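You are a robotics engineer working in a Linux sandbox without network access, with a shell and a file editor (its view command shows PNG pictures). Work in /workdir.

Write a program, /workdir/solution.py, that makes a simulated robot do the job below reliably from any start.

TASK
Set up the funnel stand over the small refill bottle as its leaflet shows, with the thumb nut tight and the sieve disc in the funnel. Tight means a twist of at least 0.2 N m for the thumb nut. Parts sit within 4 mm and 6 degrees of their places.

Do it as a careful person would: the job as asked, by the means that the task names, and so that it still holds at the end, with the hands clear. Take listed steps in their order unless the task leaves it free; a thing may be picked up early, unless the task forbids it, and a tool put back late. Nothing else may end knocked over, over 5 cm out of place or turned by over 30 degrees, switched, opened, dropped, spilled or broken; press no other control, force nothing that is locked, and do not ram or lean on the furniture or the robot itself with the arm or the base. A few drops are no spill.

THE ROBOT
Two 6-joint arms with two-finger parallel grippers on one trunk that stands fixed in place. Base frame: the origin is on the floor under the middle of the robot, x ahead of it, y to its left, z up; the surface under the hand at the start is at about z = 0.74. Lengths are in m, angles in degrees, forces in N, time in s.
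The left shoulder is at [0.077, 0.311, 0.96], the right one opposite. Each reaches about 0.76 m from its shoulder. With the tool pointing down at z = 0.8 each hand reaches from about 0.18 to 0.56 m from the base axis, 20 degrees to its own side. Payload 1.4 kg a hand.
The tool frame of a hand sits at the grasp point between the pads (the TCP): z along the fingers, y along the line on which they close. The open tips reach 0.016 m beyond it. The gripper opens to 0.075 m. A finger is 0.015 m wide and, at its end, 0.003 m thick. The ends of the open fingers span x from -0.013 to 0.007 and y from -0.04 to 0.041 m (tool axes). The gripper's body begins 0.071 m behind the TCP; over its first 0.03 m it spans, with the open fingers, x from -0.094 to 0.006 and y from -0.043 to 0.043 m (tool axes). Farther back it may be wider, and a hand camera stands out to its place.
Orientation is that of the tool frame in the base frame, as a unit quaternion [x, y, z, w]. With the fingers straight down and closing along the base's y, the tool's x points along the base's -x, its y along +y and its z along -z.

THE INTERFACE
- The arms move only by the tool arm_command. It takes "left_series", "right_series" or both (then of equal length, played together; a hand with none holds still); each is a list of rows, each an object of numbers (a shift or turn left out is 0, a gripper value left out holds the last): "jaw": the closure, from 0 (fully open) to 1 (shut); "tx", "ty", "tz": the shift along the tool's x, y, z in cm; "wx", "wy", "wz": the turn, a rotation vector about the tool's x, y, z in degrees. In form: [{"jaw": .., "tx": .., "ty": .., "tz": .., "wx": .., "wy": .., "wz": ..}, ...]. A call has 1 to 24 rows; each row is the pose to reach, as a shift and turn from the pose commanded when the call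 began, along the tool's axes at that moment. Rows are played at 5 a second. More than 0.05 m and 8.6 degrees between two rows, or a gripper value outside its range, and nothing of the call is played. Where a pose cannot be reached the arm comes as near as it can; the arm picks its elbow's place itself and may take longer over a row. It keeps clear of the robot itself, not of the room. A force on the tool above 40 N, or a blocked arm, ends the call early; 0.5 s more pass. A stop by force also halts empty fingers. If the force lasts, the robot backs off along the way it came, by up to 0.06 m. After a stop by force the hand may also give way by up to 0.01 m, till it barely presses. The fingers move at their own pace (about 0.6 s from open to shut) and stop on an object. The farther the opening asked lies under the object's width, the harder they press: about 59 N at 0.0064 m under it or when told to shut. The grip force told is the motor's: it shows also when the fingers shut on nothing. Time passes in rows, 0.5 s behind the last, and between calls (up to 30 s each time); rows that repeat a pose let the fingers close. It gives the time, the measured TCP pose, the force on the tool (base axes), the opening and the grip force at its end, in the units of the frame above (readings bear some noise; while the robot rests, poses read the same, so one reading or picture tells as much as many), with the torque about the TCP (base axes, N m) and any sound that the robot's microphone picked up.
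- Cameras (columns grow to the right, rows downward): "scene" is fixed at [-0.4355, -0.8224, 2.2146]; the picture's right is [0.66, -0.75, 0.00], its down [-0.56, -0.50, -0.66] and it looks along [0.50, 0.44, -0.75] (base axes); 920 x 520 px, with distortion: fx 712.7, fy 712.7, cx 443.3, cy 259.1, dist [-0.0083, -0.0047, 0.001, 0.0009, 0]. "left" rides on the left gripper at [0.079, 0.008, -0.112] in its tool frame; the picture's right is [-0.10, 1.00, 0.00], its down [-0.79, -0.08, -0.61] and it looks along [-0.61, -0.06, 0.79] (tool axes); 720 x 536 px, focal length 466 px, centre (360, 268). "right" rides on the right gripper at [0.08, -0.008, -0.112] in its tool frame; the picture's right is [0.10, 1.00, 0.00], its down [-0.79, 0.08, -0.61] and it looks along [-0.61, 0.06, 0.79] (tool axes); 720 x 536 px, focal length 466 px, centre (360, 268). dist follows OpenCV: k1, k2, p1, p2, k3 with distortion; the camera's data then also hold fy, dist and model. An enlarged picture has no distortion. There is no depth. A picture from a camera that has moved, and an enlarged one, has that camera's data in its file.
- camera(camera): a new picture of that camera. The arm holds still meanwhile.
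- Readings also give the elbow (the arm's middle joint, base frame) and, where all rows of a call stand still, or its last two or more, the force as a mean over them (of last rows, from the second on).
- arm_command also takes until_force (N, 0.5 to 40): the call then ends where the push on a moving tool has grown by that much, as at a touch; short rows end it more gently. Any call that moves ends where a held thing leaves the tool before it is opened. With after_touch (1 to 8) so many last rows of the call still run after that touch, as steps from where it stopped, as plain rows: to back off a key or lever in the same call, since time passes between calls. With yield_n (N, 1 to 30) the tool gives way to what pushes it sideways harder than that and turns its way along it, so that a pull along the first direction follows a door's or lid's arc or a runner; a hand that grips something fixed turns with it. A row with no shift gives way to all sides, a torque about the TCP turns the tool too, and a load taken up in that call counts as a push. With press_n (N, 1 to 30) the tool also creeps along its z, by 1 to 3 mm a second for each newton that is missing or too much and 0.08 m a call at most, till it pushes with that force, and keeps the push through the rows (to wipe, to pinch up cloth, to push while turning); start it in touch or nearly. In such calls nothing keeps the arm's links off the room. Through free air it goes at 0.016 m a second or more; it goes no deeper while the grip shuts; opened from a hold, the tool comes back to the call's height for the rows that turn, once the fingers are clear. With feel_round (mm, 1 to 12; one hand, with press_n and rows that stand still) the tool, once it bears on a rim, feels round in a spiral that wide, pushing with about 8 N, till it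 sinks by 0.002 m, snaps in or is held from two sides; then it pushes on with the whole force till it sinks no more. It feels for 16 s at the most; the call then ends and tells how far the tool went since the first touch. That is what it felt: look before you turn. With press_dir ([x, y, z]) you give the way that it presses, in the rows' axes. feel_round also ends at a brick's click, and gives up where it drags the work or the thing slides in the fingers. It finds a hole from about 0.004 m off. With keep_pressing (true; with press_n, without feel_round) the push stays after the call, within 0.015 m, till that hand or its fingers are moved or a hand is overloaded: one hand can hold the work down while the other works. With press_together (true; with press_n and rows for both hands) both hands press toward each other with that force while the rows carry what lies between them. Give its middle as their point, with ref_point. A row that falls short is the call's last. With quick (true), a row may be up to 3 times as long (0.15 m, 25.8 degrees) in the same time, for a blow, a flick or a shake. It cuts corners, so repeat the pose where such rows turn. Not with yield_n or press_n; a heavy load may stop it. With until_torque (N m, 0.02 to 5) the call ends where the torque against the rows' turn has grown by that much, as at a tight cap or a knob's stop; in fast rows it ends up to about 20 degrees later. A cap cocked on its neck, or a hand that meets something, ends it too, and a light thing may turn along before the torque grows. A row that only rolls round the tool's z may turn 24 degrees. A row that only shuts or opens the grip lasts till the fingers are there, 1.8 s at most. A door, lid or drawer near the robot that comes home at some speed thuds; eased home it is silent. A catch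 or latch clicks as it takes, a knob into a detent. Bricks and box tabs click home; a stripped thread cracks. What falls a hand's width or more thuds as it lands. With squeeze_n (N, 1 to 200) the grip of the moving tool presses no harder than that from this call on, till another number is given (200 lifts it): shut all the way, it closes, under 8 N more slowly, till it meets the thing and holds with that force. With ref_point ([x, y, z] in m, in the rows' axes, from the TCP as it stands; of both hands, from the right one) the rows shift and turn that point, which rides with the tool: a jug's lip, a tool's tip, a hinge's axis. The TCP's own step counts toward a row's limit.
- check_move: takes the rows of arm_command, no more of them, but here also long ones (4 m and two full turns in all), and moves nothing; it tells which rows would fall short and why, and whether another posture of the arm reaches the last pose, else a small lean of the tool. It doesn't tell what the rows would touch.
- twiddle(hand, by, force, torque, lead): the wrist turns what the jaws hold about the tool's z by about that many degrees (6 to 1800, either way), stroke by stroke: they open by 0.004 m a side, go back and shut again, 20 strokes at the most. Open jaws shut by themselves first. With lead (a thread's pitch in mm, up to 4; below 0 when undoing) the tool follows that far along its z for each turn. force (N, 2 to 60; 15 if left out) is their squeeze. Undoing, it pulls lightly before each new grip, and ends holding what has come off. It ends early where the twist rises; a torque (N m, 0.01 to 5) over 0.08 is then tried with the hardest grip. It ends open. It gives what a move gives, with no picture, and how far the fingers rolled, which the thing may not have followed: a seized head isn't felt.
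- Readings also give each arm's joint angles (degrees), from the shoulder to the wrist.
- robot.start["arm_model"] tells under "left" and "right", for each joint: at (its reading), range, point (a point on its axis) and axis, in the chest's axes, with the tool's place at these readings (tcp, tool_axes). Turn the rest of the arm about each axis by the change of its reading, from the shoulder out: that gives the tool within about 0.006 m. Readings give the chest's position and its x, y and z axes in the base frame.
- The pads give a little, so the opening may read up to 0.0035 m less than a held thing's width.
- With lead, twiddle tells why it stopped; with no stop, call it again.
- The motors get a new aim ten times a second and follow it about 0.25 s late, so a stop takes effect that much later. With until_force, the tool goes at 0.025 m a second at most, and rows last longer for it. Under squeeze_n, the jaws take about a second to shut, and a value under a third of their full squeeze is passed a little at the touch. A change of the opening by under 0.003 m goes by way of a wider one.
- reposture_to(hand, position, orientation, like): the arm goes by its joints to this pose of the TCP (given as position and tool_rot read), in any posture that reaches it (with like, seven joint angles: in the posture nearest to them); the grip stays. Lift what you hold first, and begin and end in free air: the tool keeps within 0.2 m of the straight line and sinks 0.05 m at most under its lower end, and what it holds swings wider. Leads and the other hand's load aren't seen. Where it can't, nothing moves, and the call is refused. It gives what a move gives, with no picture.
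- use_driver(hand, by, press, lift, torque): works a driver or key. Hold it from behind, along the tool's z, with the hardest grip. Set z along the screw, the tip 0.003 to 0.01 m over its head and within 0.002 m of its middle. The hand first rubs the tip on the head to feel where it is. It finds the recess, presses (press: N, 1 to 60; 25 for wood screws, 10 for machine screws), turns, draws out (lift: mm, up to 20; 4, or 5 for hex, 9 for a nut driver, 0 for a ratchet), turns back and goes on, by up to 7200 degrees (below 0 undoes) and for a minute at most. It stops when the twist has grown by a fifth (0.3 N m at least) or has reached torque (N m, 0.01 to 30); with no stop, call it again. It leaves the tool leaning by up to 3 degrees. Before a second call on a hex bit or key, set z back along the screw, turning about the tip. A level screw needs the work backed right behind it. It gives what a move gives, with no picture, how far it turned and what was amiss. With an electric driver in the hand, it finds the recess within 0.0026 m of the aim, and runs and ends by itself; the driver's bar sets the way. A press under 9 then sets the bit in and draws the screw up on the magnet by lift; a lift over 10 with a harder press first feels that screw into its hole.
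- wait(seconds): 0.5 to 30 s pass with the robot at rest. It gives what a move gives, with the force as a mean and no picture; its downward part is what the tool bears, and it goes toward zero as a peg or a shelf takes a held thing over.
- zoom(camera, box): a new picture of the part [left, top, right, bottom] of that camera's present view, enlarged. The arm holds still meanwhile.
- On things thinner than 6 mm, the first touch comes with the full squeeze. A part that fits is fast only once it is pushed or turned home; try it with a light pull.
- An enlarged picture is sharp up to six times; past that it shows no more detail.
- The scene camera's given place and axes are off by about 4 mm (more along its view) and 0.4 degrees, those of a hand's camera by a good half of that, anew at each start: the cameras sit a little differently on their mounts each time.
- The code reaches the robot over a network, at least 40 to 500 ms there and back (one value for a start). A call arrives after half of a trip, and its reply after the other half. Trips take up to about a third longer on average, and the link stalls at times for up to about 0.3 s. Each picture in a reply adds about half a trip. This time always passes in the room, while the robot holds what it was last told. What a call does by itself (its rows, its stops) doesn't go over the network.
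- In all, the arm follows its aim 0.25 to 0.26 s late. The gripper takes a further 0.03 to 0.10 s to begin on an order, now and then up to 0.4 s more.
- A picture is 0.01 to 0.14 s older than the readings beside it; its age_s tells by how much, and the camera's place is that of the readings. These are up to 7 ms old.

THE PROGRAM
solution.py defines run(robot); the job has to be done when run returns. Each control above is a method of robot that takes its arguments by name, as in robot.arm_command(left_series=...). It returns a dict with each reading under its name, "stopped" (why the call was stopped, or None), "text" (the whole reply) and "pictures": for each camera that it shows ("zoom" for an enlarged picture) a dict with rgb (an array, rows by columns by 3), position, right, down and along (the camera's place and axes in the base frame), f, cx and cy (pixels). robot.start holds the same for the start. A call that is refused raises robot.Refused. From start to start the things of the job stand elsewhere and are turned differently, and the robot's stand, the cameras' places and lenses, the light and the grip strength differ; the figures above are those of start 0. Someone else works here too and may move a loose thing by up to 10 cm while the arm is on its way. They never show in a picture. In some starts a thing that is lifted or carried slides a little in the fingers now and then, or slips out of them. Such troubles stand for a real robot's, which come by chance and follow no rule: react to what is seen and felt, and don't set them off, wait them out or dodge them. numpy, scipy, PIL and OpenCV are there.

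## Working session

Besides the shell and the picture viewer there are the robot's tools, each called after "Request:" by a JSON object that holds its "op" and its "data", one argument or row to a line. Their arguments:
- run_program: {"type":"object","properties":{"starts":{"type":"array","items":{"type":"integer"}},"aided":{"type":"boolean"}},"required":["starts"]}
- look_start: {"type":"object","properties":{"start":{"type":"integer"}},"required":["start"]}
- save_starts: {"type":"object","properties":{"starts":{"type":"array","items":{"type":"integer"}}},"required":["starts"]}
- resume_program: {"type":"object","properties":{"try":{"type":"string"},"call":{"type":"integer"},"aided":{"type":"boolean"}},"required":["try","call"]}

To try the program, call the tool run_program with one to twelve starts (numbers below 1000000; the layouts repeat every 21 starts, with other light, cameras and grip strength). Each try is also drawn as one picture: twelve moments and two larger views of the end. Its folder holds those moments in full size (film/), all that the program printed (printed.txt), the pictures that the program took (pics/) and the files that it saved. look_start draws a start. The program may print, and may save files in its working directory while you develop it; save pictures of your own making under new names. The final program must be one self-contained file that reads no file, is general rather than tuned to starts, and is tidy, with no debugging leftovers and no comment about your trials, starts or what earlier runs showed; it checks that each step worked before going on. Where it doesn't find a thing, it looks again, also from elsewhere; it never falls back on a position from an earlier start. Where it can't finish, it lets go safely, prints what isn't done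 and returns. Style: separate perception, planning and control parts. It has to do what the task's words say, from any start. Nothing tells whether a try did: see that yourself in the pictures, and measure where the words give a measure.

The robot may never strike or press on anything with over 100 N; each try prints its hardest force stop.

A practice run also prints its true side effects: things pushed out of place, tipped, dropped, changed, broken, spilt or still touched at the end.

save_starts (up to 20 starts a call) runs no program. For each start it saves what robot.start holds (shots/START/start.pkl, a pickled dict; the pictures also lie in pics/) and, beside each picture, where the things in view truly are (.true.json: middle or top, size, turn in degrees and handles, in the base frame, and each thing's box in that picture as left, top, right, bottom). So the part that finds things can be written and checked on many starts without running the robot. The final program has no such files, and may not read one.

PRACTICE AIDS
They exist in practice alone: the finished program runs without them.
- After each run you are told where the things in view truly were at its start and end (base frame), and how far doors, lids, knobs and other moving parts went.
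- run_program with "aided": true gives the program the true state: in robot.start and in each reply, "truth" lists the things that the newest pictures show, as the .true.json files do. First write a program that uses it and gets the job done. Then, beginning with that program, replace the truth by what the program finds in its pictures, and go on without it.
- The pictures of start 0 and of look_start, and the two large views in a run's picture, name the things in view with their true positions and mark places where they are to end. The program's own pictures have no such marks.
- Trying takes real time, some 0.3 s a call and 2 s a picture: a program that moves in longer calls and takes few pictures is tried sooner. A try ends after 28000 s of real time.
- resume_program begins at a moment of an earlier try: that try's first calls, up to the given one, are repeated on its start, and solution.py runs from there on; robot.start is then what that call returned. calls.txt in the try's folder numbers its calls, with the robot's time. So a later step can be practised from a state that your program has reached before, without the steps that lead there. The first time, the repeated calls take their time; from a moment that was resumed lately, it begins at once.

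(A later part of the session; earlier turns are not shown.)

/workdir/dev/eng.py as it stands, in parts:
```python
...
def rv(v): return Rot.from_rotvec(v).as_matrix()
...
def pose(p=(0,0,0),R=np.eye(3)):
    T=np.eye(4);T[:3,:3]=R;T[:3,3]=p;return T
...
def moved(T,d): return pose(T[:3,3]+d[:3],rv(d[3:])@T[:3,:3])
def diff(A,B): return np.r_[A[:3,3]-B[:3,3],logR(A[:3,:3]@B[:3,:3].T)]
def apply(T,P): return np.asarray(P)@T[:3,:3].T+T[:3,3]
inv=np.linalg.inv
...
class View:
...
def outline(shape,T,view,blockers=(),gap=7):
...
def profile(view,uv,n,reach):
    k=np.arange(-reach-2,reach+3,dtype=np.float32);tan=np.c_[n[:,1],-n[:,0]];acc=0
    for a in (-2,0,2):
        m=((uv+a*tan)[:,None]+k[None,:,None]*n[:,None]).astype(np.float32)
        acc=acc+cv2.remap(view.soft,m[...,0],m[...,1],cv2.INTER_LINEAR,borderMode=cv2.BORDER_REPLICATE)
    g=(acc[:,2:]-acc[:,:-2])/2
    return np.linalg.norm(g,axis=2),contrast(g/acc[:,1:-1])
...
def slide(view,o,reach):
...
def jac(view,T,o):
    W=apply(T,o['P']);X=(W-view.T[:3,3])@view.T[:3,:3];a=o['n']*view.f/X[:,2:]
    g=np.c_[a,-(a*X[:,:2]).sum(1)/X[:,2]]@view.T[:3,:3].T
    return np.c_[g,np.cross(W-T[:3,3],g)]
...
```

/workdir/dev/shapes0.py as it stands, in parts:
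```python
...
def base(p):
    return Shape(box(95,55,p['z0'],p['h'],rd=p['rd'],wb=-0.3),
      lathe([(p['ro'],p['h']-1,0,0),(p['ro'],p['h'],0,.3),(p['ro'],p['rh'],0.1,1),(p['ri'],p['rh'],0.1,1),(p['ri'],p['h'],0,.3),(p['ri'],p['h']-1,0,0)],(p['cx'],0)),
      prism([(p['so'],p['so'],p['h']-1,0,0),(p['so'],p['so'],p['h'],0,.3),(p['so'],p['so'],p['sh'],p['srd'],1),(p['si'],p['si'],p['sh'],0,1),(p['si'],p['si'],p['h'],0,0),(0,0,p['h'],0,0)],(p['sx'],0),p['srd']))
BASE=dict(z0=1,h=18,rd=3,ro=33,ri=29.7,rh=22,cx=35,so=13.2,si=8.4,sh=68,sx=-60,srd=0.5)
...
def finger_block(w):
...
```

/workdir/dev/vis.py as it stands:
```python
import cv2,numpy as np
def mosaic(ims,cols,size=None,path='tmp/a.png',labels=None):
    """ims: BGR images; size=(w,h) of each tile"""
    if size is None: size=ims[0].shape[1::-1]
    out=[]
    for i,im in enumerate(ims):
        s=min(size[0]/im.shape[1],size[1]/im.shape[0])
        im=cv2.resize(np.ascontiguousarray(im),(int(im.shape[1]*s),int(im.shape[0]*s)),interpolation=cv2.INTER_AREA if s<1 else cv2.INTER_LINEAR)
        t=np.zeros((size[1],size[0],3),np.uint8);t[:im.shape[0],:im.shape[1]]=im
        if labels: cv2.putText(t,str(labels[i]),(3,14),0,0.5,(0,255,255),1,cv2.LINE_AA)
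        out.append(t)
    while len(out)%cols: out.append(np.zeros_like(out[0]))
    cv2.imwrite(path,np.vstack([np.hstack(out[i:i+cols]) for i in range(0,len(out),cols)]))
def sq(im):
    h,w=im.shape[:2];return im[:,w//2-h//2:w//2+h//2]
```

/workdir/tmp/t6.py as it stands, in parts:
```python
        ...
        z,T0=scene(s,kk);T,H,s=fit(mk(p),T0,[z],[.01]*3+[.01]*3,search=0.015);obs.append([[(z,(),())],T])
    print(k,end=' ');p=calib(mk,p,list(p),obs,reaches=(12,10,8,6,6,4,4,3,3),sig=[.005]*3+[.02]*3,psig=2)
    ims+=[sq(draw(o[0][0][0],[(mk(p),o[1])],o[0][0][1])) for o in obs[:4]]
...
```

View /workdir/tmp/b.png

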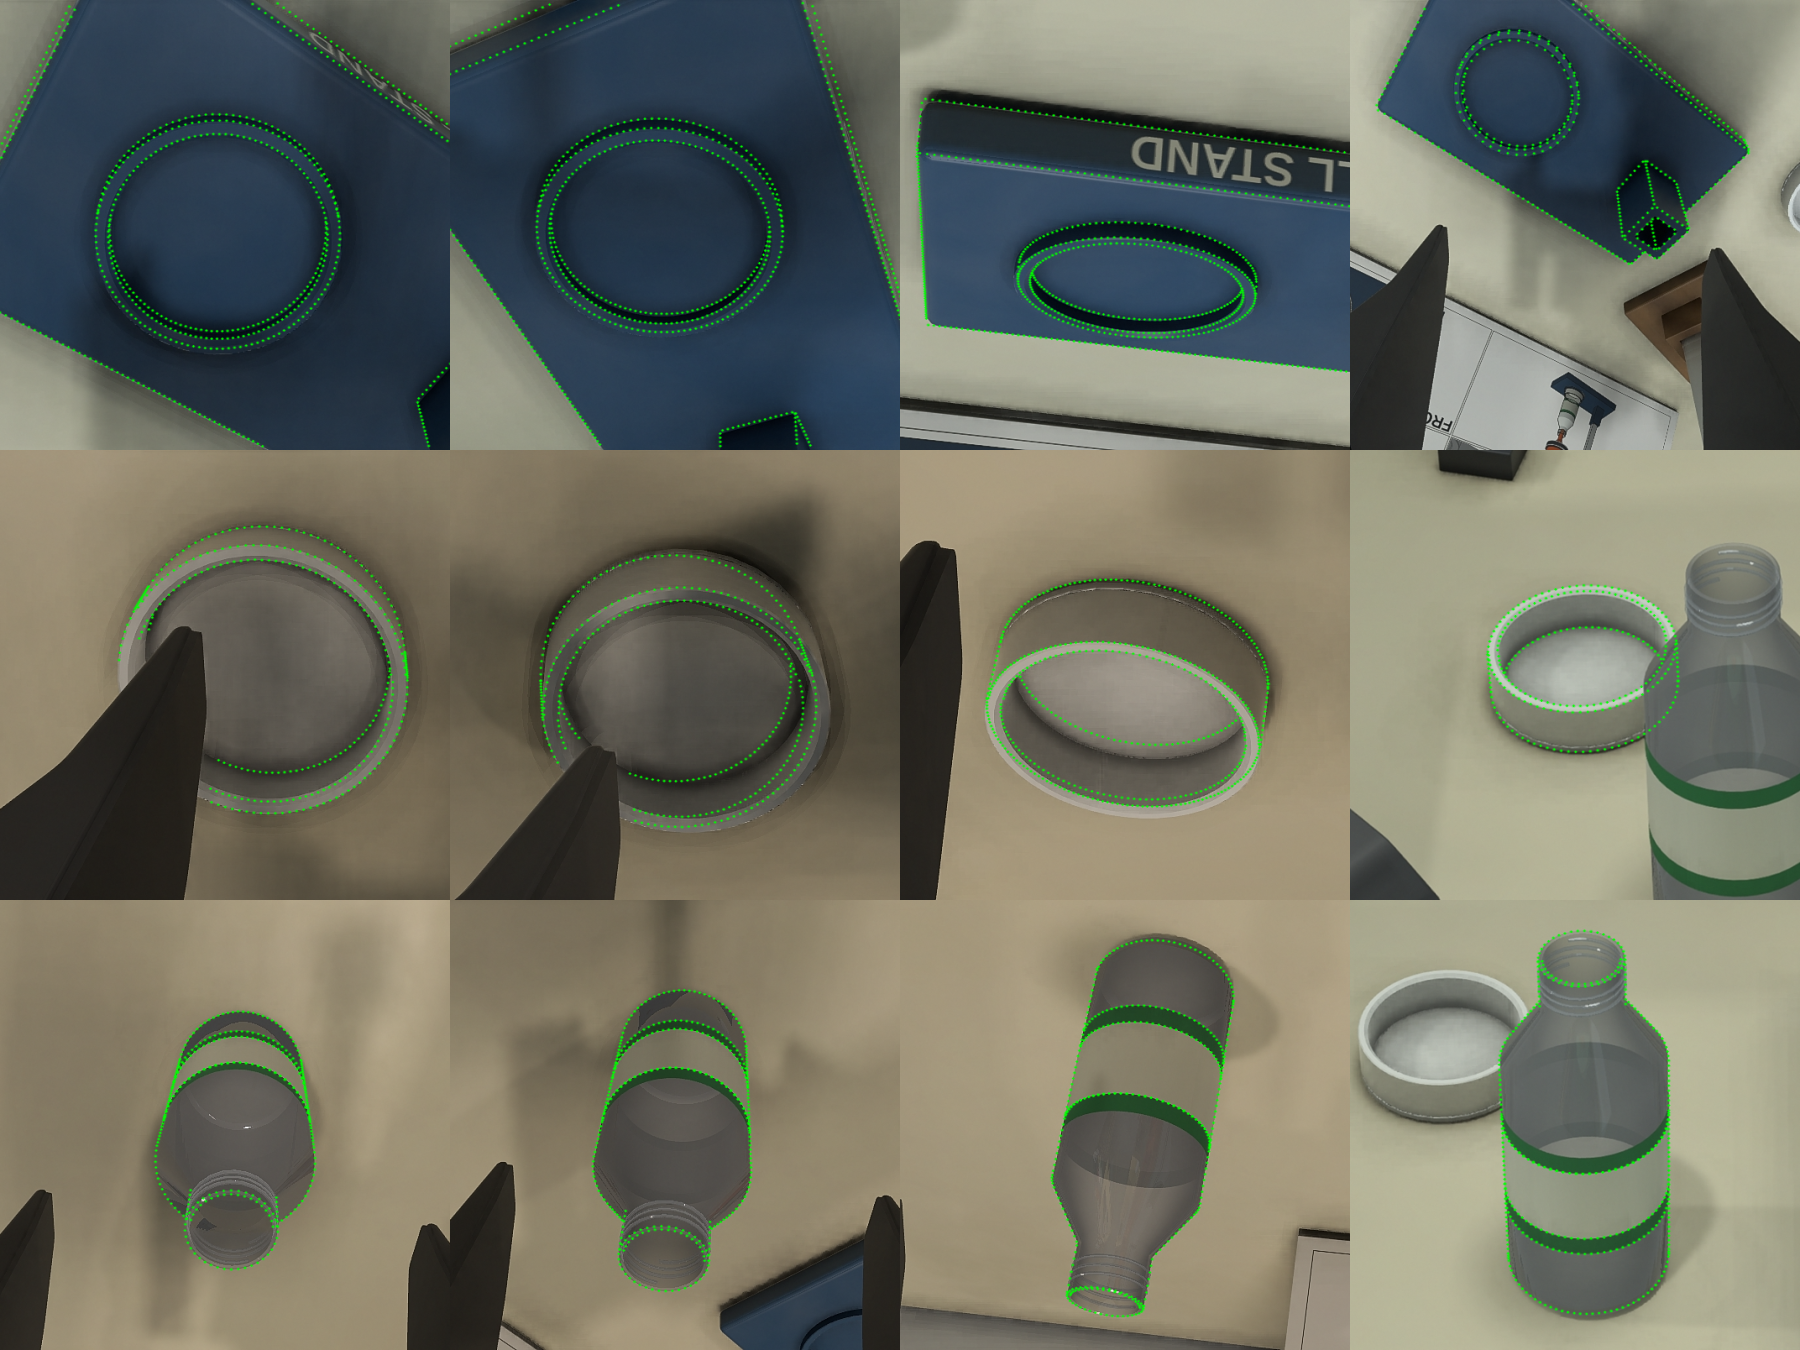

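```bash
cd /workdir && cat >> dev/eng.py <<'EOF'
def peaks(view,o,reach):
    """for each sample and each whole offset: the nearest edge's offset and strength"""
    g,rel=profile(view,o['uv'],o['n'],reach);a,b,c=g[:,:-2],g[:,1:-1],g[:,2:];rel=rel[:,1:-1]
    k=np.arange(-reach,reach+1)
    near=cv2.dilate(b,np.ones((1,7),np.uint8))
    peak=(b>=a)&(b>c)&(rel>0.006)&(b>0.3*near)
    at=k+np.clip(0.5*(a-c)/np.minimum(a-2*b+c,-1e-9),-.5,.5)
    st=peak*rel**2/(rel**2+0.018**2)
    j=(st[:,None,:]/(1+(k[:,None]-k)**2/6.)).argmax(2)
    return np.take_along_axis(at,j,1),np.take_along_axis(st,j,1)
def refine(shape,T,T0,Pi,views,blockers,span,tries):
    J=[];AT=[];ST=[];W=[]
    reach=int(np.clip(max(span*v.f[0]/np.linalg.norm(T[:3,3]-v.T[:3,3]) for v in views),3,30))+2
    for v in views:
        o=outline(shape,T,v,blockers)
        if len(o['w']): at,st=peaks(v,o,reach);J.append(jac(v,T,o));AT.append(at);ST.append(st);W.append(o['w'])
    if not J: return T,np.zeros((6,6)),0.
    J,AT,ST,W=map(np.concatenate,(J,AT,ST,W));e=diff(T0,T);i=np.arange(len(W))
    C=inv(J.T@J/len(W)/(0.3*reach)**2+Pi)
    d=np.random.default_rng(0).normal(size=(tries,6))@np.linalg.cholesky(C).T;d[0]=0
    JJ=(J[:,:,None]*J[:,None,:]).reshape(-1,36)
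    for scale in (4,3,2.5,2,1.5,1.2,1.2):
        m=d@J.T;k=np.clip(np.round(m).astype(int)+reach,0,2*reach);off=AT[i,k]
        w=W*ST[i,k]/(1+((off-m)/scale)**2)**2
        H=(w@JJ).reshape(-1,6,6)/4
        d=np.linalg.solve(H+Pi,((w*off)@J/4+Pi@e)[...,None])[...,0]
    s=(W*ST[i,k]*np.exp(-0.5*((off-d@J.T)/1.0)**2)).sum(1)/W.sum()
    b=(s-0.004*(((d-e)@Pi)*(d-e)).sum(1)).argmax()
    return moved(T,d[b]),H[b],s[b]
def fit(shape,T0,views,sig,blockers=(),search=0,reaches=None):
    T=T0.copy();Pi=np.diag(1/np.array(sig,float)**2)
    if search:
        o=outline(shape,T,views[0],blockers,10)
        if len(o['w'])>5:
            dist=np.linalg.norm(T[:3,3]-views[0].T[:3,3])
            sh,_=slide(views[0],o,int(search*views[0].f[0]/dist)+2)
            J=jac(views[0],T,o);w=o['w']/o['w'].sum()*10
            T=moved(T,np.linalg.solve(J.T*w@J+Pi,J.T*w@(o['n']@sh)))
    for span,tries in ((0.008,150),(0.004,100),(0.001,1)):
        T,H,s=refine(shape,T,T0,Pi,views,blockers,span,tries)
    return T,H,s
EOF
sed -i 's/BOTTLE=dict.*/BOTTLE=dict(rb=4,a=29.5,b=36,c=62.5,d=69,sh=85,rn=12.5,nz=106,h=125,ri=11)/' dev/shapes0.py
sed -i 's/reaches=(12,10,8,6,6,4,4,3,3)/reaches=(6,6,5,4,4,4,3,3)/' tmp/t6.py
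python3 tmp/t6.py cup bottle disc nut funnel
```

```text
cup rb=1.49~0.96 h=18.20~0.63 rd=0.53~0.17 ri=25.82~0.06 fl=3.33~0.64 med|r| 0.42
bottle rb=5.06~0.94 a=29.55~0.62 b=35.96~0.62 c=62.87~0.62 d=69.29~0.63 sh=84.88~0.64 rn=12.50~0.06 nz=105.27~0.71 h=124.32~0.64 ri=11.33~0.10 med|r| 0.24
disc rd=0.56~0.20 t=3.67~0.16 rm=22.10~0.05 rk=6.03~0.04 h=28.47~0.74 kd=1.94~1.12 med|r| 0.29
nut z=4.17~0.13 r=13.33~0.07 ri=3.26~0.05 med|r| 0.38
funnel r0=4.90~0.10 r1=6.41~0.13 z1=30.12~0.50 r2=24.07~0.60 z2=62.56~0.27 h=79.15~0.28 rd=-0.23~0.16 ri=26.34~0.07 zl=64.42~0.28 rl=21.38~0.10 med|r| 0.19
```

View /workdir/tmp/b.png

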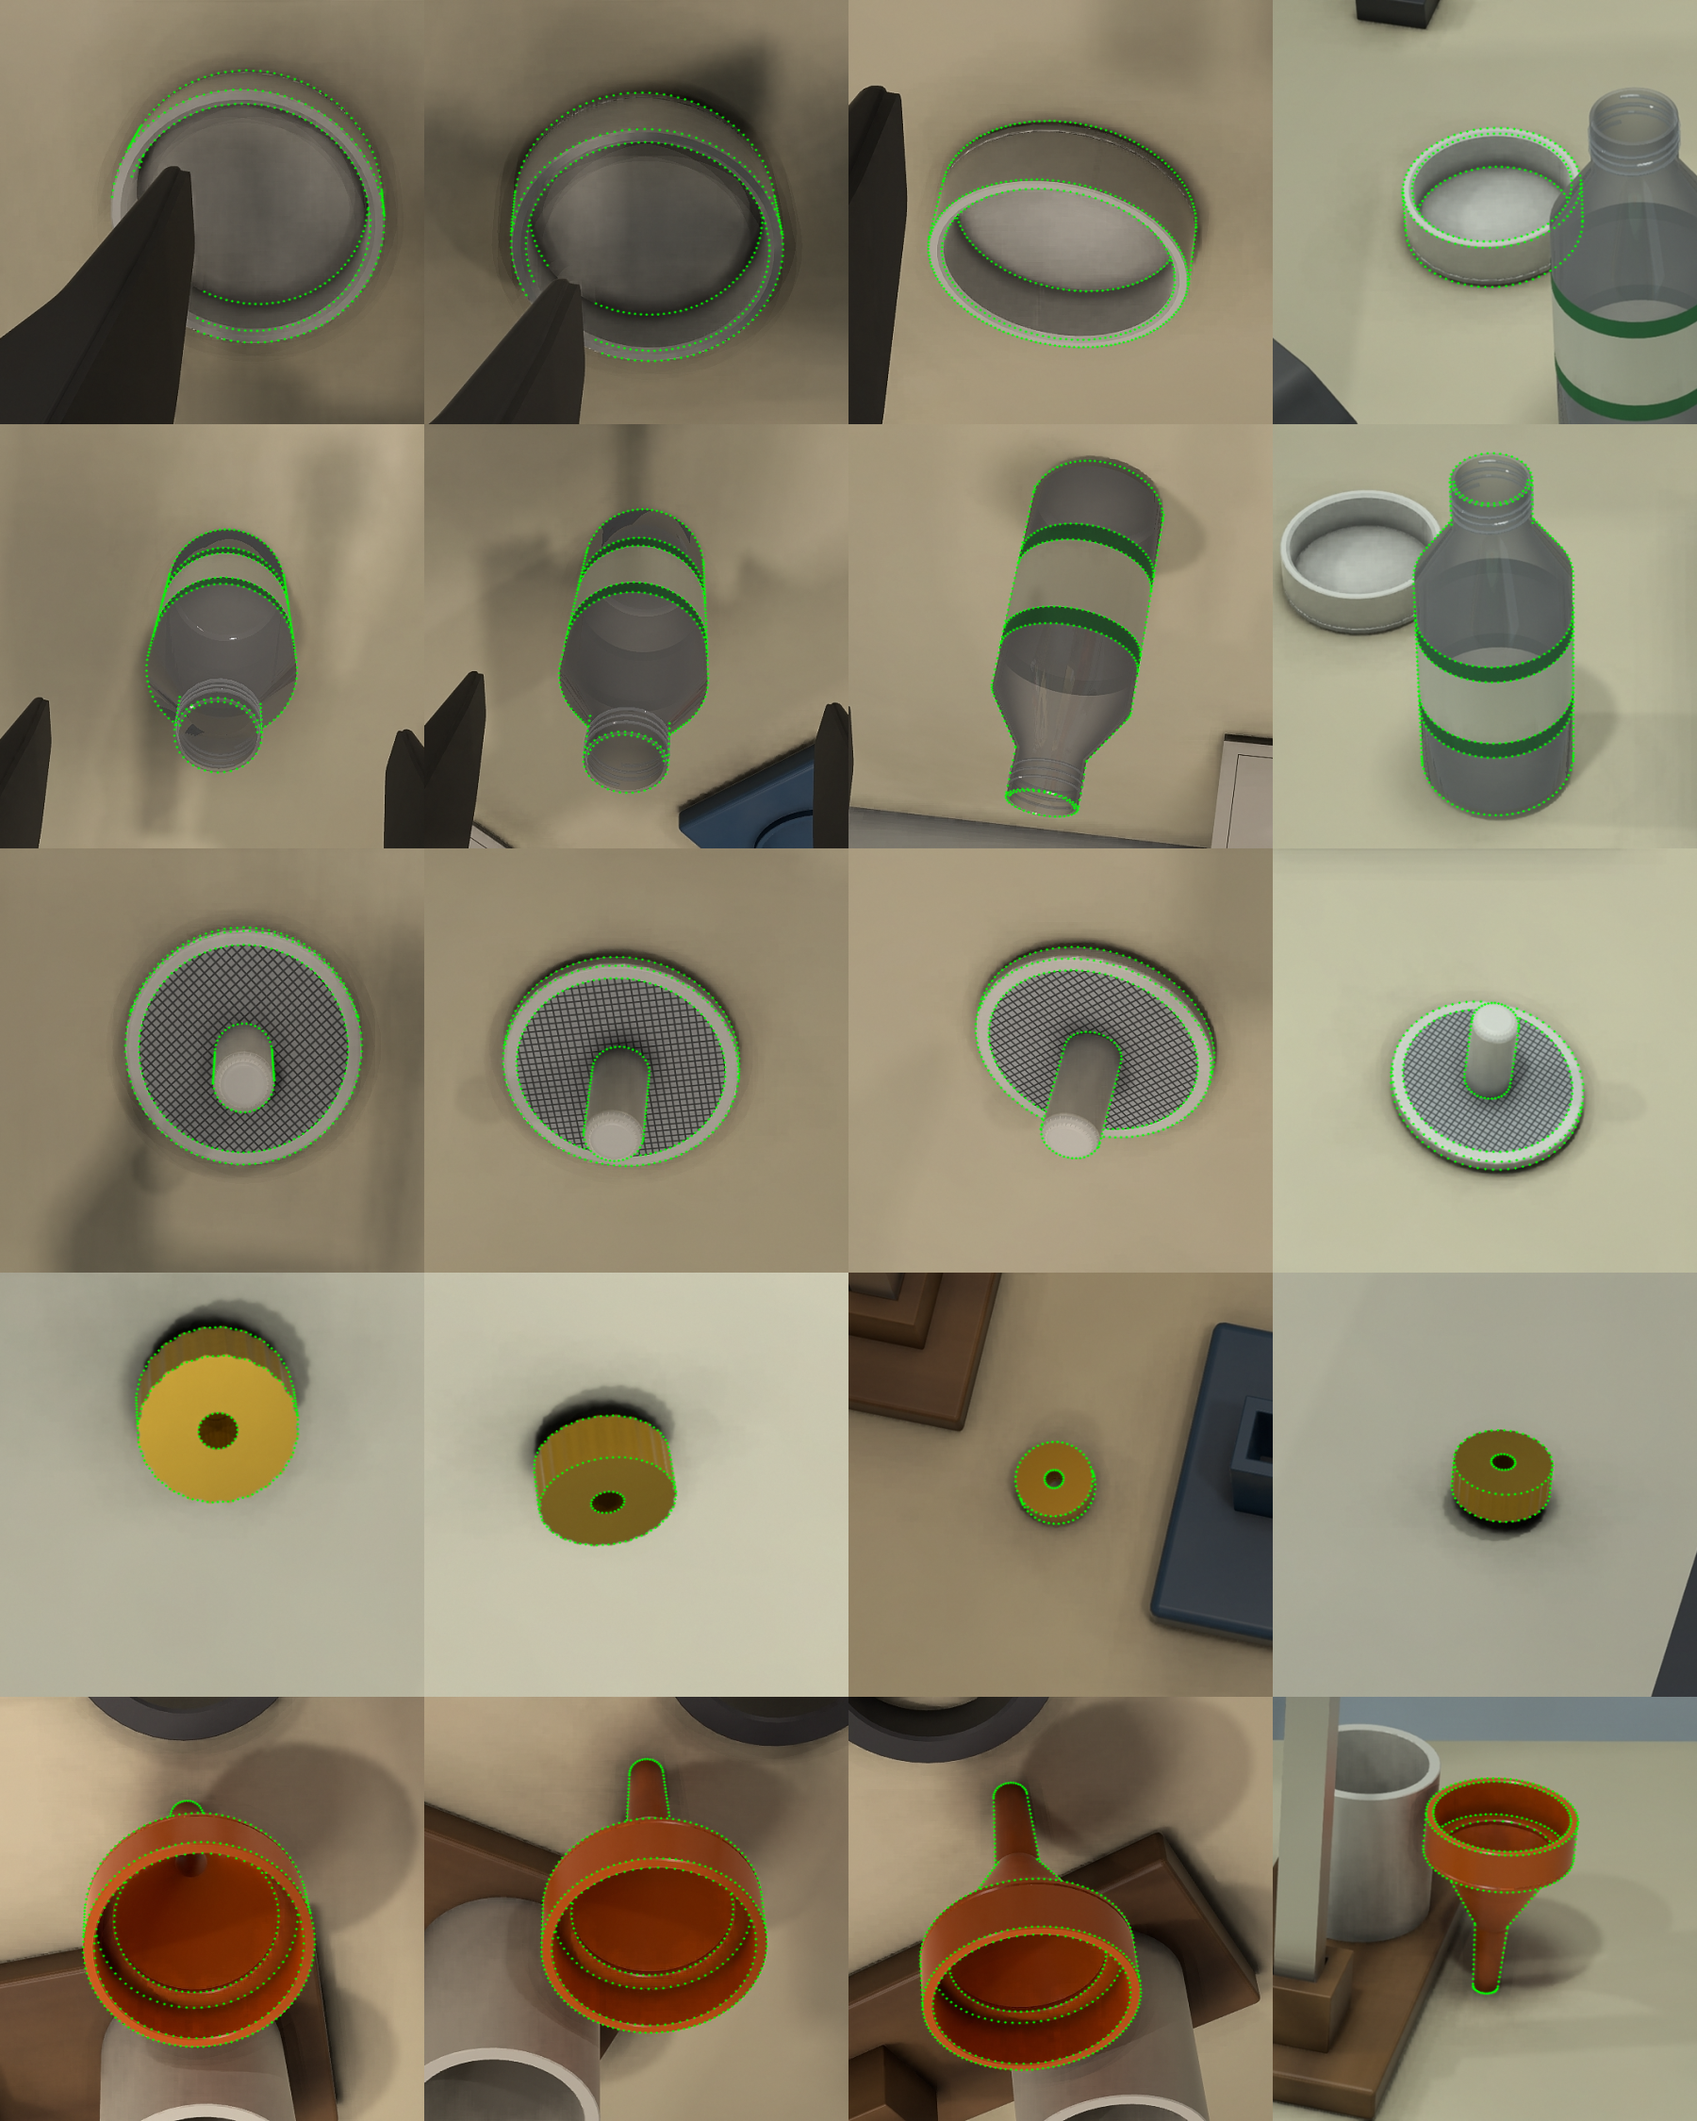

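```bash
cd /workdir && python3 tmp/t6.py arm post holder; python3 -c "
import cv2
im=cv2.imread('tmp/b.png');cv2.imwrite('tmp/b.png',cv2.resize(im,None,fx=.8,fy=.8,interpolation=cv2.INTER_AREA))"
sed -i 's/^BASE=dict.*/BASE=dict(z0=1.5,h=18,rd=3,ro=33.2,ri=29.8,rh=22,cx=35,so=13.2,si=8.3,sh=68,sx=-60,srd=0.3)/' dev/shapes0.py
cat > tmp/t7.py <<'EOF'
import sys;sys.path.insert(0,'dev')
from shapes0 import *
import pickle
np.set_printoptions(precision=2,suppress=True,linewidth=200)
FB=finger_block(0.075);sh=base(BASE);out=[]
for s,T0 in ((15,pose([0.52,-0.05,0.74],rv([0,0,-np.pi/2]))),(7,pose([0.47,-0.05,0.74],rv([0,0,-np.pi/2])))):
    for l in pickle.load(open(f'runs/008_start{s}/log.pkl','rb')):
        v=View(l['cam']);T,H,sc=fit(sh,T0,[v],[.03,.03,.03,.1,.1,.1],[(FB,l['T'])],search=0.04)
        T,H,sc=fit(sh,T,[v],[.03,.03,.03,.1,.1,.1],[(FB,l['T'])])
        out.append(dict(s=s,hand=l['hand'],T=l['T'],q=l['q'],q0=l['q0'],C=v.T,seen=T,H=H,sc=sc,B=T0,f=l['f'],cmd=l['cmd']))
print(np.array([o['sc'] for o in out]));print(np.median([np.sqrt(np.diag(inv(o['H'])))*[1e3,1e3,1e3,57,57,57] for o in out],0))
pickle.dump(out,open('tmp/kin.pkl','wb'))
EOF
python3 tmp/t7.py
```

```text
arm hi=5.52~0.10 ho=12.84~0.07 rd=0.28~0.22 sw=7.74~0.08 s0=-0.01~0.34 s1=11.92~0.20 ri=25.44~0.10 r0=0.14~0.35 r1=11.36~0.31 cx=95.24~0.22 med|r| 0.2
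post h=162.27~0.44 rd=0.40~0.16 t=4.83~0.29 th=173.57~0.48 trd=0.54~1.05 r=2.86~0.06 tip=2.31~0.92 med|r| 0.16
holder h=13.57~0.30 rd=1.93~0.52 bx=16.97~0.12 bh=39.44~0.29 bi=9.28~0.28 ro=29.96~0.12 ri=25.07~0.16 cx=-40.48~0.24 med|r| 0.3
[0.73 0.76 0.81 0.76 0.78 0.79 0.77 0.68 0.76 0.78 0.72 0.76 0.8  0.8  0.76 0.78 0.77 0.78 0.77 0.78 0.79 0.79 0.8  0.74 0.78 0.72 0.76 0.81 0.77 0.8  0.76 0.72 0.73 0.69 0.73 0.77 0.72 0.74 0.71
 0.73 0.78 0.7  0.75 0.74 0.78 0.72 0.74 0.76 0.72 0.74 0.73 0.75 0.74 0.74 0.71 0.73 0.73 0.73 0.75 0.78 0.73 0.78 0.73 0.79 0.74 0.8  0.8  0.77 0.78 0.75 0.72 0.77 0.78 0.76 0.82 0.78 0.78 0.75
 0.78 0.78 0.76 0.78 0.77 0.79 0.78 0.82 0.79 0.76 0.75 0.75 0.74 0.71 0.76 0.73 0.75 0.76 0.73 0.71 0.75 0.71 0.71 0.73 0.72 0.71 0.78 0.69 0.72 0.71 0.69 0.71 0.74 0.74 0.76 0.71 0.71 0.74 0.73
 0.69 0.7  0.69]
[0.67 0.57 1.09 0.41 0.45 0.3 ]
```

View /workdir/tmp/b.png

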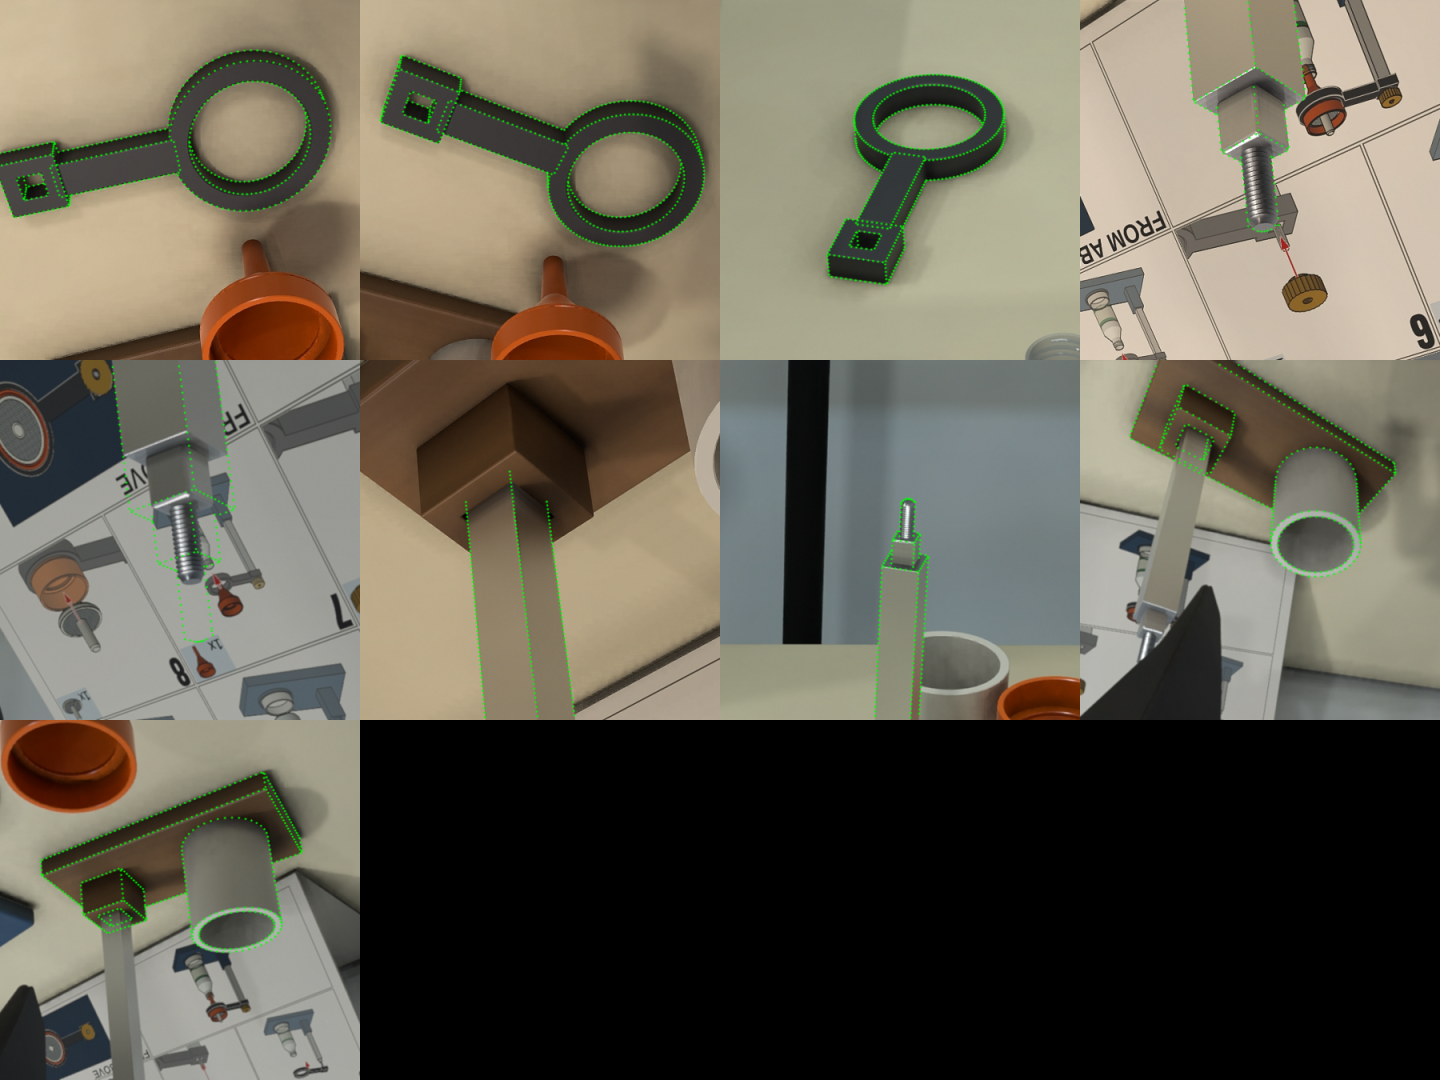

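```bash
cd /workdir
cat > tmp/t8.py <<'EOF'
import sys;sys.path.insert(0,'dev')
from eng import *
import pickle
from scipy.optimize import least_squares
np.set_printoptions(precision=2,suppress=True,linewidth=200)
D=pickle.load(open('tmp/kin.pkl','rb'))
def axes(hand,q):
    sg=1 if hand=='left' else -1;q=np.radians(q);az=-sg*q[0];ez=np.array([0,0,1.])
    er=np.array([np.cos(az),np.sin(az),0]);n=np.cross(ez,er);d=lambda a:np.sin(a)*er+np.cos(a)*ez
    p1=np.array([0.06,0.3*sg,0.96]);p2=p1+0.02*er;p3=p2+0.264*d(q[1]);p4=p3+0.2522*d(q[1]+q[2]-np.radians(13.76));dd=d(q[1]+q[2]+q[3]);p5=p4+0.074*dd
    a5=np.cross(dd,n);z=rv(a5*sg*(q[4]-np.pi/2))@dd
    return np.array([p1,p2,p3,p4,p5,p5]),np.array([ez,n,n,n,a5,z])
def grav(P,A,T):
    ms=[(1.0,(P[1]+P[2])/2,2),(1.0,(P[2]+P[3])/2,3),(0.4,(P[3]+P[4])/2,4),(0.35,P[4],5),(0.6,apply(T,[-0.04,0,-0.09]),6)]
    return np.array([sum(m*A[j]@np.cross(c-P[j],[0,0,-9.81]) for m,c,k in ms if j<k) for j in range(6)])
def model(o,x,terms):
    P,A=axes(o['hand'],o['q']);dq=x[:6].copy();i=12
    g=grav(P,A,o['T']);sg=np.array([-1,1,1,1,1,-1]) if o['hand']=='left' else np.array([1,1,1,1,-1,1]);q=np.radians(o['q'])*sg
    for t in terms:
        f={'grav':g,'dir':np.sign(o['q']-o['q0'])*sg,'sin':np.sin(q),'cos':np.cos(q),'lin':q-np.radians([0,30,80,40,90,0])*sg,'sgng':np.tanh(g*20),'lag':np.zeros(6)}.get(t)
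        if f is not None: dq+=x[i:i+6]*f
        i+=6
    M=np.eye(4);i=12
    for j in range(6):
        R=rv(A[j]*dq[j]);M=M@pose(P[j]-R@P[j],R)
    T=M@o['T']
    for t in terms:
        if t=='base': T=pose(P[0]+x[i:i+3]-rv(x[i+3:i+6])@P[0],rv(x[i+3:i+6]))@T
        if t=='tool': T=T@pose(x[i:i+3],rv(x[i+3:i+6]))
        i+=6
    return T@pose(x[6:9],rv(x[9:12]))@inv(o['T'])@o['C']
def run(O,terms):
    def res(x,raw=False):
        r=[]
        for o in O:
            pred=o['C']@inv(model(o,x,terms))@o['B'];e=diff(o['seen'],pred)
            r.append(e if raw else np.linalg.cholesky(inv(inv(o['H'])*0.3+np.diag([3e-4]*3+[1e-3]*3)**2)).T@e)
        return np.array(r) if raw else np.r_[np.concatenate(r),x[:6]/0.1,x[6:9]/0.0015,x[9:12]/0.003,x[12:]/0.05]
    s=least_squares(res,np.zeros(12+6*len(terms)),x_scale=0.01);r=res(s.x,True)
    print(terms,'cost',round(s.cost),'rms',r.std(0)*[1e3,1e3,1e3,57,57,57],'\n     off',np.degrees(s.x[:6]),'mount',s.x[6:9]*1e3,np.degrees(s.x[9:12]),'rest',np.degrees(s.x[12:]))
if __name__=='__main__':
  for s,h in ((15,'right'),(7,'left')):
    O=[o for o in D if o['s']==s and o['hand']==h];print(s,h)
    for terms in ([],['grav'],['dir'],['lin'],['base'],['tool'],['grav','dir']): run(O,terms)
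EOF
python3 tmp/t8.py
```

```text
15 right
[] cost 725 rms [0.61 0.94 1.41 0.29 1.43 0.17] 
     off [ 0.46 -0.37 -0.19  1.27 -1.91 -7.14] mount [-3.24  1.84  9.35] [ 0.66  0.34 -0.05] rest []
['grav'] cost 592 rms [0.62 0.86 1.17 0.25 1.43 0.16] 
     off [ 0.48  1.92 -0.96  1.52 -1.95 -7.11] mount [-1.96  1.56  4.21] [ 0.59  0.03 -0.04] rest [-0.   -0.14  0.01 -0.82 -1.93  3.4 ]
['dir'] cost 626 rms [0.63 0.91 1.29 0.28 1.44 0.16] 
     off [ 0.46 -0.04 -0.37  1.25 -1.87 -7.14] mount [-2.82  1.52  8.  ] [ 0.64  0.28 -0.04] rest [-0.01 -0.01  0.07  0.05  0.07 -0.11]
['lin'] cost 568 rms [0.76 0.84 1.28 0.27 1.43 0.18] 
     off [ 0.66  1.22 -1.12  0.6  -1.96 -7.09] mount [-1.31  1.42  2.8 ] [ 0.55 -0.01 -0.04] rest [-0.36 -0.02  0.9   1.3   0.69 -0.04]
['base'] cost 526 rms [0.67 0.79 1.17 0.23 1.42 0.16] 
     off [-0.02  0.17 -0.06  1.78 -1.92 -7.51] mount [-1.2   0.35  2.49] [ 0.4   0.08 -0.03] rest [ 0.24  0.48 -0.29  0.09 -0.65 -0.01]
['tool'] cost 689 rms [0.62 0.92 1.4  0.29 1.43 0.18] 
     off [ 0.46 -0.42 -0.16  1.27 -1.9  -2.14] mount [-0.   -0.    0.01] [ 0.    0.   -0.02] rest [-0.19 -0.08  0.55  0.73  0.34 -5.02]
['grav', 'dir'] cost 547 rms [0.63 0.82 1.18 0.27 1.44 0.14] 
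     off [ 0.46  1.68 -2.27  1.56 -1.91 -7.13] mount [-1.91  1.47  4.15] [ 0.59  0.03 -0.04] rest [-0.   -0.11  0.28 -0.93 -1.55  0.31 -0.03  0.03  0.06  0.05  0.03 -0.09]
7 left
[] cost 775 rms [1.25 1.73 1.66 0.53 0.44 0.21] 
     off [ 0.65 -0.45  0.88  1.77  0.76  2.09] mount [-2.    0.14  2.58] [-0.02  0.53 -0.01] rest []
['grav'] cost 573 rms [1.14 1.71 1.66 0.48 0.25 0.15] 
     off [ 0.67  2.18 -1.84  2.78  0.74  1.93] mount [-0.01 -0.07 -1.04] [-0.01  0.11 -0.02] rest [-0.   -0.13  0.19 -0.56 -1.64  0.33]
['dir'] cost 620 rms [1.24 1.55 1.65 0.5  0.38 0.18] 
     off [0.69 0.26 0.1  2.11 0.74 2.07] mount [-1.09 -0.03  0.88] [-0.03  0.38 -0.03] rest [-0.12 -0.05  0.03 -0.02 -0.03 -0.08]
['lin'] cost 415 rms [1.09 1.49 1.19 0.45 0.22 0.13] 
     off [ 0.39  2.26 -2.45  2.86  0.83  1.76] mount [ 0.92 -0.37  0.64] [-0.07 -0.01 -0.02] rest [-0.27  1.76  2.65  2.2   0.27  0.03]
['base'] cost 411 rms [0.92 1.58 1.56 0.38 0.17 0.15] 
     off [-0.29 -0.58  0.57  3.03  0.5   0.66] mount [ 1.97 -0.28 -3.  ] [ 0.13 -0.11 -0.01] rest [ 0.77 -0.04 -0.19  0.79 -0.41 -0.07]
['tool'] cost 767 rms [1.24 1.72 1.66 0.54 0.46 0.21] 
     off [ 0.66 -0.49  0.92  1.75  0.76  3.9 ] mount [-0. -0.  0.] [-0.    0.   -0.01] rest [-0.13 -0.07  0.15 -0.01  0.57 -1.81]
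['grav', 'dir'] cost 486 rms [1.16 1.53 1.64 0.47 0.24 0.13] 
     off [ 0.67  2.48 -1.1   2.79  0.76  1.93] mount [ 0.38 -0.15 -1.69] [-0.02  0.05 -0.03] rest [-0.   -0.15 -0.01 -0.38 -1.2  -1.01 -0.12  0.02  0.03 -0.01 -0.04 -0.06]
```

```bash
cd /workdir && cat > tmp/t9.py <<'EOF'
import sys;sys.path.insert(0,'tmp')
from t8 import *
def run(O,terms,show=False):
    Ls=[np.linalg.cholesky(inv(inv(o['H'])*0.1+np.diag([2e-4]*3+[5e-4]*3)**2)).T for o in O]
    def res(x,raw=False):
        r=[]
        for o,L in zip(O,Ls):
            pred=o['C']@inv(model(o,x,terms))@o['B'];e=diff(o['seen'],pred)
            r.append(e if raw else L@e)
        return np.array(r) if raw else np.r_[np.concatenate(r),x[:6]/0.1,x[6:9]/0.001,x[9:12]/0.002,x[12:]/0.03]
    s=least_squares(res,np.zeros(12+6*len(terms)),x_scale=0.01,loss='soft_l1');r=res(s.x,True)
    print(terms,'cost',round(s.cost),'mad',1.48*np.median(abs(r),0)*[1e3,1e3,1e3,57,57,57],'\n     off',np.degrees(s.x[:6]),'mount',s.x[6:9]*1e3,np.degrees(s.x[9:12]),'rest',np.degrees(s.x[12:]))
    if show: print(np.c_[r*[1e3,1e3,1e3,57,57,57],[o['q'] for o in O]].round(1))
for s,h in ((15,'right'),(15,'left'),(7,'right'),(7,'left')):
    O=[o for o in D if o['s']==s and o['hand']==h];print(s,h)
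    for terms in ([],['grav','base'],['grav','dir','base'],['sin','cos','grav']): run(O,terms,s==7 and h=='left' and terms==['grav','base'])
EOF
python3 tmp/t9.py
```

```text
15 right
[] cost 398 mad [0.53 1.33 1.13 0.45 0.4  0.21] 
     off [ 0.51 -0.28 -0.23  1.26 -1.97 -7.15] mount [-2.68  0.67  9.15] [ 0.43  0.23 -0.01] rest []
['grav', 'base'] cost 254 mad [0.46 1.03 0.58 0.18 0.16 0.16] 
     off [ 0.1  -0.45  0.65  1.61 -1.88 -7.39] mount [-0.95 -1.1   0.73] [0.11 0.05 0.  ] rest [-0.    0.03 -0.01 -0.3  -0.19  4.72  0.33  0.5  -0.44 -0.11 -0.91  0.01]
['grav', 'dir', 'base'] cost 207 mad [0.36 0.66 0.52 0.21 0.14 0.12] 
     off [ 0.2   0.19 -0.89  1.72 -1.79 -7.24] mount [-1.27 -1.16  1.9 ] [0.08 0.1  0.  ] rest [-0.    0.02  0.22 -0.43  0.3   0.59 -0.06  0.02  0.03  0.01  0.03 -0.1   0.25  0.39 -0.39 -0.11 -1.16  0.02]
['sin', 'cos', 'grav'] cost 307 mad [0.55 1.23 0.94 0.36 0.29 0.21] 
     off [-0.23  1.14  1.04 -0.63 -0.82 -7.01] mount [-1.14  0.29  2.64] [ 0.33 -0.06 -0.01] rest [ 0.11 -0.17 -0.39  1.73  1.3  -0.13  0.9   0.07 -0.75 -0.55  0.56 -0.08 -0.   -0.03 -0.22  0.18 -0.43 -0.45]
15 left
[] cost 488 mad [1.16 1.33 1.93 0.57 0.96 0.2 ] 
     off [-1.39  0.02  0.1  -1.93  2.28 -1.71] mount [ 4.92 -3.47 -7.77] [-0.35 -0.62  0.01] rest []
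['grav', 'base'] cost 212 mad [0.78 0.92 1.17 0.14 0.14 0.12] 
     off [-0.46 -0.65  0.34 -2.96  2.   -0.87] mount [ 1.4  -0.87 -1.09] [ 0.09 -0.08  0.01] rest [ 0.    0.05  0.12  0.07  1.15  0.17 -0.69 -0.13  0.08  0.17 -0.73 -0.04]
['grav', 'dir', 'base'] cost 175 mad [0.83 1.11 1.06 0.14 0.13 0.12] 
     off [-0.51 -0.34 -0.7  -2.82  1.94 -0.97] mount [ 1.73 -0.86 -1.77] [ 0.09 -0.02  0.01] rest [-0.    0.07  0.31  0.07  2.32 -0.15 -0.07  0.02  0.02  0.03  0.01 -0.01 -0.63 -0.12 -0.01 -0.12 -1.26 -0.05]
['sin', 'cos', 'grav'] cost 321 mad [1.04 1.1  1.6  0.38 0.33 0.17] 
     off [ 0.26 -4.46  8.45 -4.33  1.24 -1.57] mount [ 1.55 -4.04 -5.16] [-0.47 -0.04  0.01] rest [ 1.33 -4.31 -0.55 -0.14  0.94  0.12 -0.98 -0.52  1.02  1.68 -0.56  0.15  0.    0.54 -0.93 -0.57  1.66  0.67]
7 right
[] cost 221 mad [0.54 0.72 0.69 0.24 0.21 0.2 ] 
     off [ 0.55 -0.93  1.36 -1.38 -0.83 -0.14] mount [ 5.8   1.23 -3.34] [ 0.01 -0.04 -0.01] rest []
['grav', 'base'] cost 141 mad [0.18 0.62 0.47 0.12 0.11 0.16] 
     off [ 0.27  0.31  0.14 -0.34 -0.82 -0.3 ] mount [ 4.54  0.54 -0.22] [-0.11  0.14 -0.01] rest [-0.   -0.04 -0.18  0.28 -0.15  4.66 -0.36 -0.03 -0.15 -0.08 -0.29  0.02]
['grav', 'dir', 'base'] cost 106 mad [0.24 0.42 0.41 0.13 0.11 0.09] 
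     off [ 0.26  0.99  0.38 -0.71 -0.81 -0.3 ] mount [ 4.49  0.44 -0.29] [-0.14  0.14 -0.01] rest [ 0.   -0.05 -0.23  0.38  0.16  0.58 -0.1  -0.02 -0.   -0.   -0.04 -0.04 -0.44 -0.07 -0.05  0.04 -0.55  0.02]
['sin', 'cos', 'grav'] cost 161 mad [0.27 0.7  0.34 0.25 0.18 0.2 ] 
     off [ 0.35 -0.1   3.54 -2.38 -0.43 -0.01] mount [ 5.25  1.11 -3.43] [-0.02  0.06 -0.01] rest [ 0.19 -0.53 -0.14  0.44  0.47 -0.02  0.19 -1.22  0.45 -0.16 -0.07 -0.17  0.    0.   -0.3   0.75 -0.1   1.39]
7 left
[] cost 498 mad [1.3  1.5  1.49 0.67 0.35 0.25] 
     off [ 0.67  0.2  -0.08  2.35  0.82  1.98] mount [-0.56 -0.35  1.74] [-0.03  0.33  0.  ] rest []
['grav', 'base'] cost 273 mad [0.79 0.99 0.78 0.22 0.16 0.16] 
     off [-0.32 -0.82  1.03  3.09  0.51  0.66] mount [ 2.71 -1.31 -1.94] [-0.   -0.08  0.01] rest [-0.    0.07 -0.07  0.67  1.41 -0.28  0.88 -0.08 -0.24  0.21 -0.89 -0.03]
[[ -0.6  -0.3   0.7   0.1  -0.2  -0.2  63.8  30.6  62.2  76.4 113.9  76.6]
 [  0.7  -0.3  -1.2  -0.2   0.   -0.1  40.5  19.7  73.1  71.6  89.1   8.4]
 [ -0.   -1.1   0.    0.2   0.1   0.1  16.9  24.5  68.5  75.2  69.5 -71.6]
 [ -0.8   2.9  -0.2  -1.   -0.1  -0.1  31.4  19.6  78.7  62.4  82.7 -78.4]
 [ -0.5   0.4   0.2  -0.    0.   -0.   49.6  12.5  84.7  60.3  96.9  77.4]
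 [  0.    1.1   0.3  -0.1   0.1   0.1  45.7  31.1  62.7  70.2  94.6  81.8]
 [ -0.2  -0.6   0.3   0.1  -0.2  -0.3  54.4  -7.1 112.7  46.3 104.5  16.5]
 [  1.   -0.2  -1.   -0.1   0.    0.   30.8  21.6  71.2  71.5  77.7   6.1]
 [ -0.2  -0.4   0.2   0.2   0.1   0.1  26.9  17.6  78.1  66.2  78.6 -63.1]
 [  0.7  -1.2  -1.2  -0.3  -0.1  -0.3  48.7  26.1  66.3  75.2 100.4  -0.1]
 [ -0.2   4.6   1.5  -1.3  -0.3   0.1  36.6  28.3  58.6  78.6  92.1 -64.7]
 [  0.1  -0.7  -0.6  -0.    0.   -0.2  43.9   7.6  95.6  51.9  95.9 -34.1]
 [  0.3  -1.2  -1.   -0.1  -0.   -0.2  47.4  18.9  78.2  65.9 100.9 -23.4]
 [  2.3  -0.   -1.2  -0.2  -0.1   0.   46.1  16.4  76.3  71.4 100.8 -33. ]
 [ -1.2  -0.9   0.4  -0.1   0.1  -0.1  41.7  29.5  57.   77.4  88.   87. ]
 [  0.4  -0.4  -0.3  -0.   -0.2  -0.3  44.7   5.9  93.3  59.9  90.8  31. ]
 [  0.4   4.3  -0.1  -1.2  -0.4   0.1  40.6  32.   60.6  71.2  90.4 -69.9]
 [ -0.4  -0.1   0.8   0.1  -0.   -0.   41.5  29.3  60.7  75.   95.3 -63.4]
 [ -0.3  -1.1  -0.1   0.1   0.    0.   21.4  13.   87.8  59.2  69.2 -54.8]
 [  1.6  -2.4  -4.8  -0.5  -0.3  -0.1  46.4  25.3  57.8  80.8  98.7 -44.3]
 [  0.8   0.   -0.8  -0.3   0.1   0.   61.1  34.4  58.2  77.8 117.7 -42.2]
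 [  0.1   0.4   0.1  -0.    0.    0.1  34.5 -10.3 115.8  42.9  82.9   1.8]
 [ -0.8  -0.2   0.1  -0.   -0.   -0.2  55.1  32.2  61.3  72.8 107.8  67.8]
 [  0.8  -0.2  -1.   -0.3  -0.   -0.1  36.9  27.6  59.7  78.9  82.7  31.8]
 [  1.1  -1.1  -1.   -0.2  -0.2  -0.2  43.5  22.9  67.4  75.9  92.7   7.1]
 [  0.3  -0.3  -0.2  -0.    0.1  -0.   34.2  -6.6 109.   49.   84.9 -21.4]
 [ -0.2   0.2  -0.1  -0.    0.   -0.1  55.3  23.4  67.6  77.7 105.   21.5]
 [ -1.    3.5   4.7   0.6   0.5   0.2  48.4  39.6  50.4  78.9 103.6 -54.6]
 [  0.6  -1.5  -0.2  -0.3  -0.1  -0.3  49.9  21.2  73.1  72.9 102.5  -4.4]
 [  1.9  -0.7  -3.1  -0.3  -0.2   0.   45.   26.9  61.7  76.3  98.1 -36.6]]
['grav', 'dir', 'base'] cost 242 mad [0.64 0.92 0.94 0.22 0.12 0.12] 
     off [-0.2  -0.2   1.27  2.8   0.51  0.78] mount [ 2.89 -1.42 -2.74] [-0.03 -0.09  0.01] rest [-0.    0.06 -0.09  0.57  2.17 -0.77 -0.08 -0.03 -0.    0.01 -0.01  0.    0.82 -0.09 -0.19 -0.05 -1.14 -0.02]
['sin', 'cos', 'grav'] cost 283 mad [1.1  1.39 1.31 0.27 0.12 0.12] 
     off [ 2.61 -0.81 -1.33  2.94 -0.46  1.84] mount [ 1.86 -0.7   0.36] [-0.09 -0.06  0.  ] rest [ 1.13 -1.69  0.41  1.54  1.35  0.04 -1.74 -0.25 -2.67 -2.27 -1.13 -0.17  0.    0.49 -0.23  1.03  1.89  0.14]
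```

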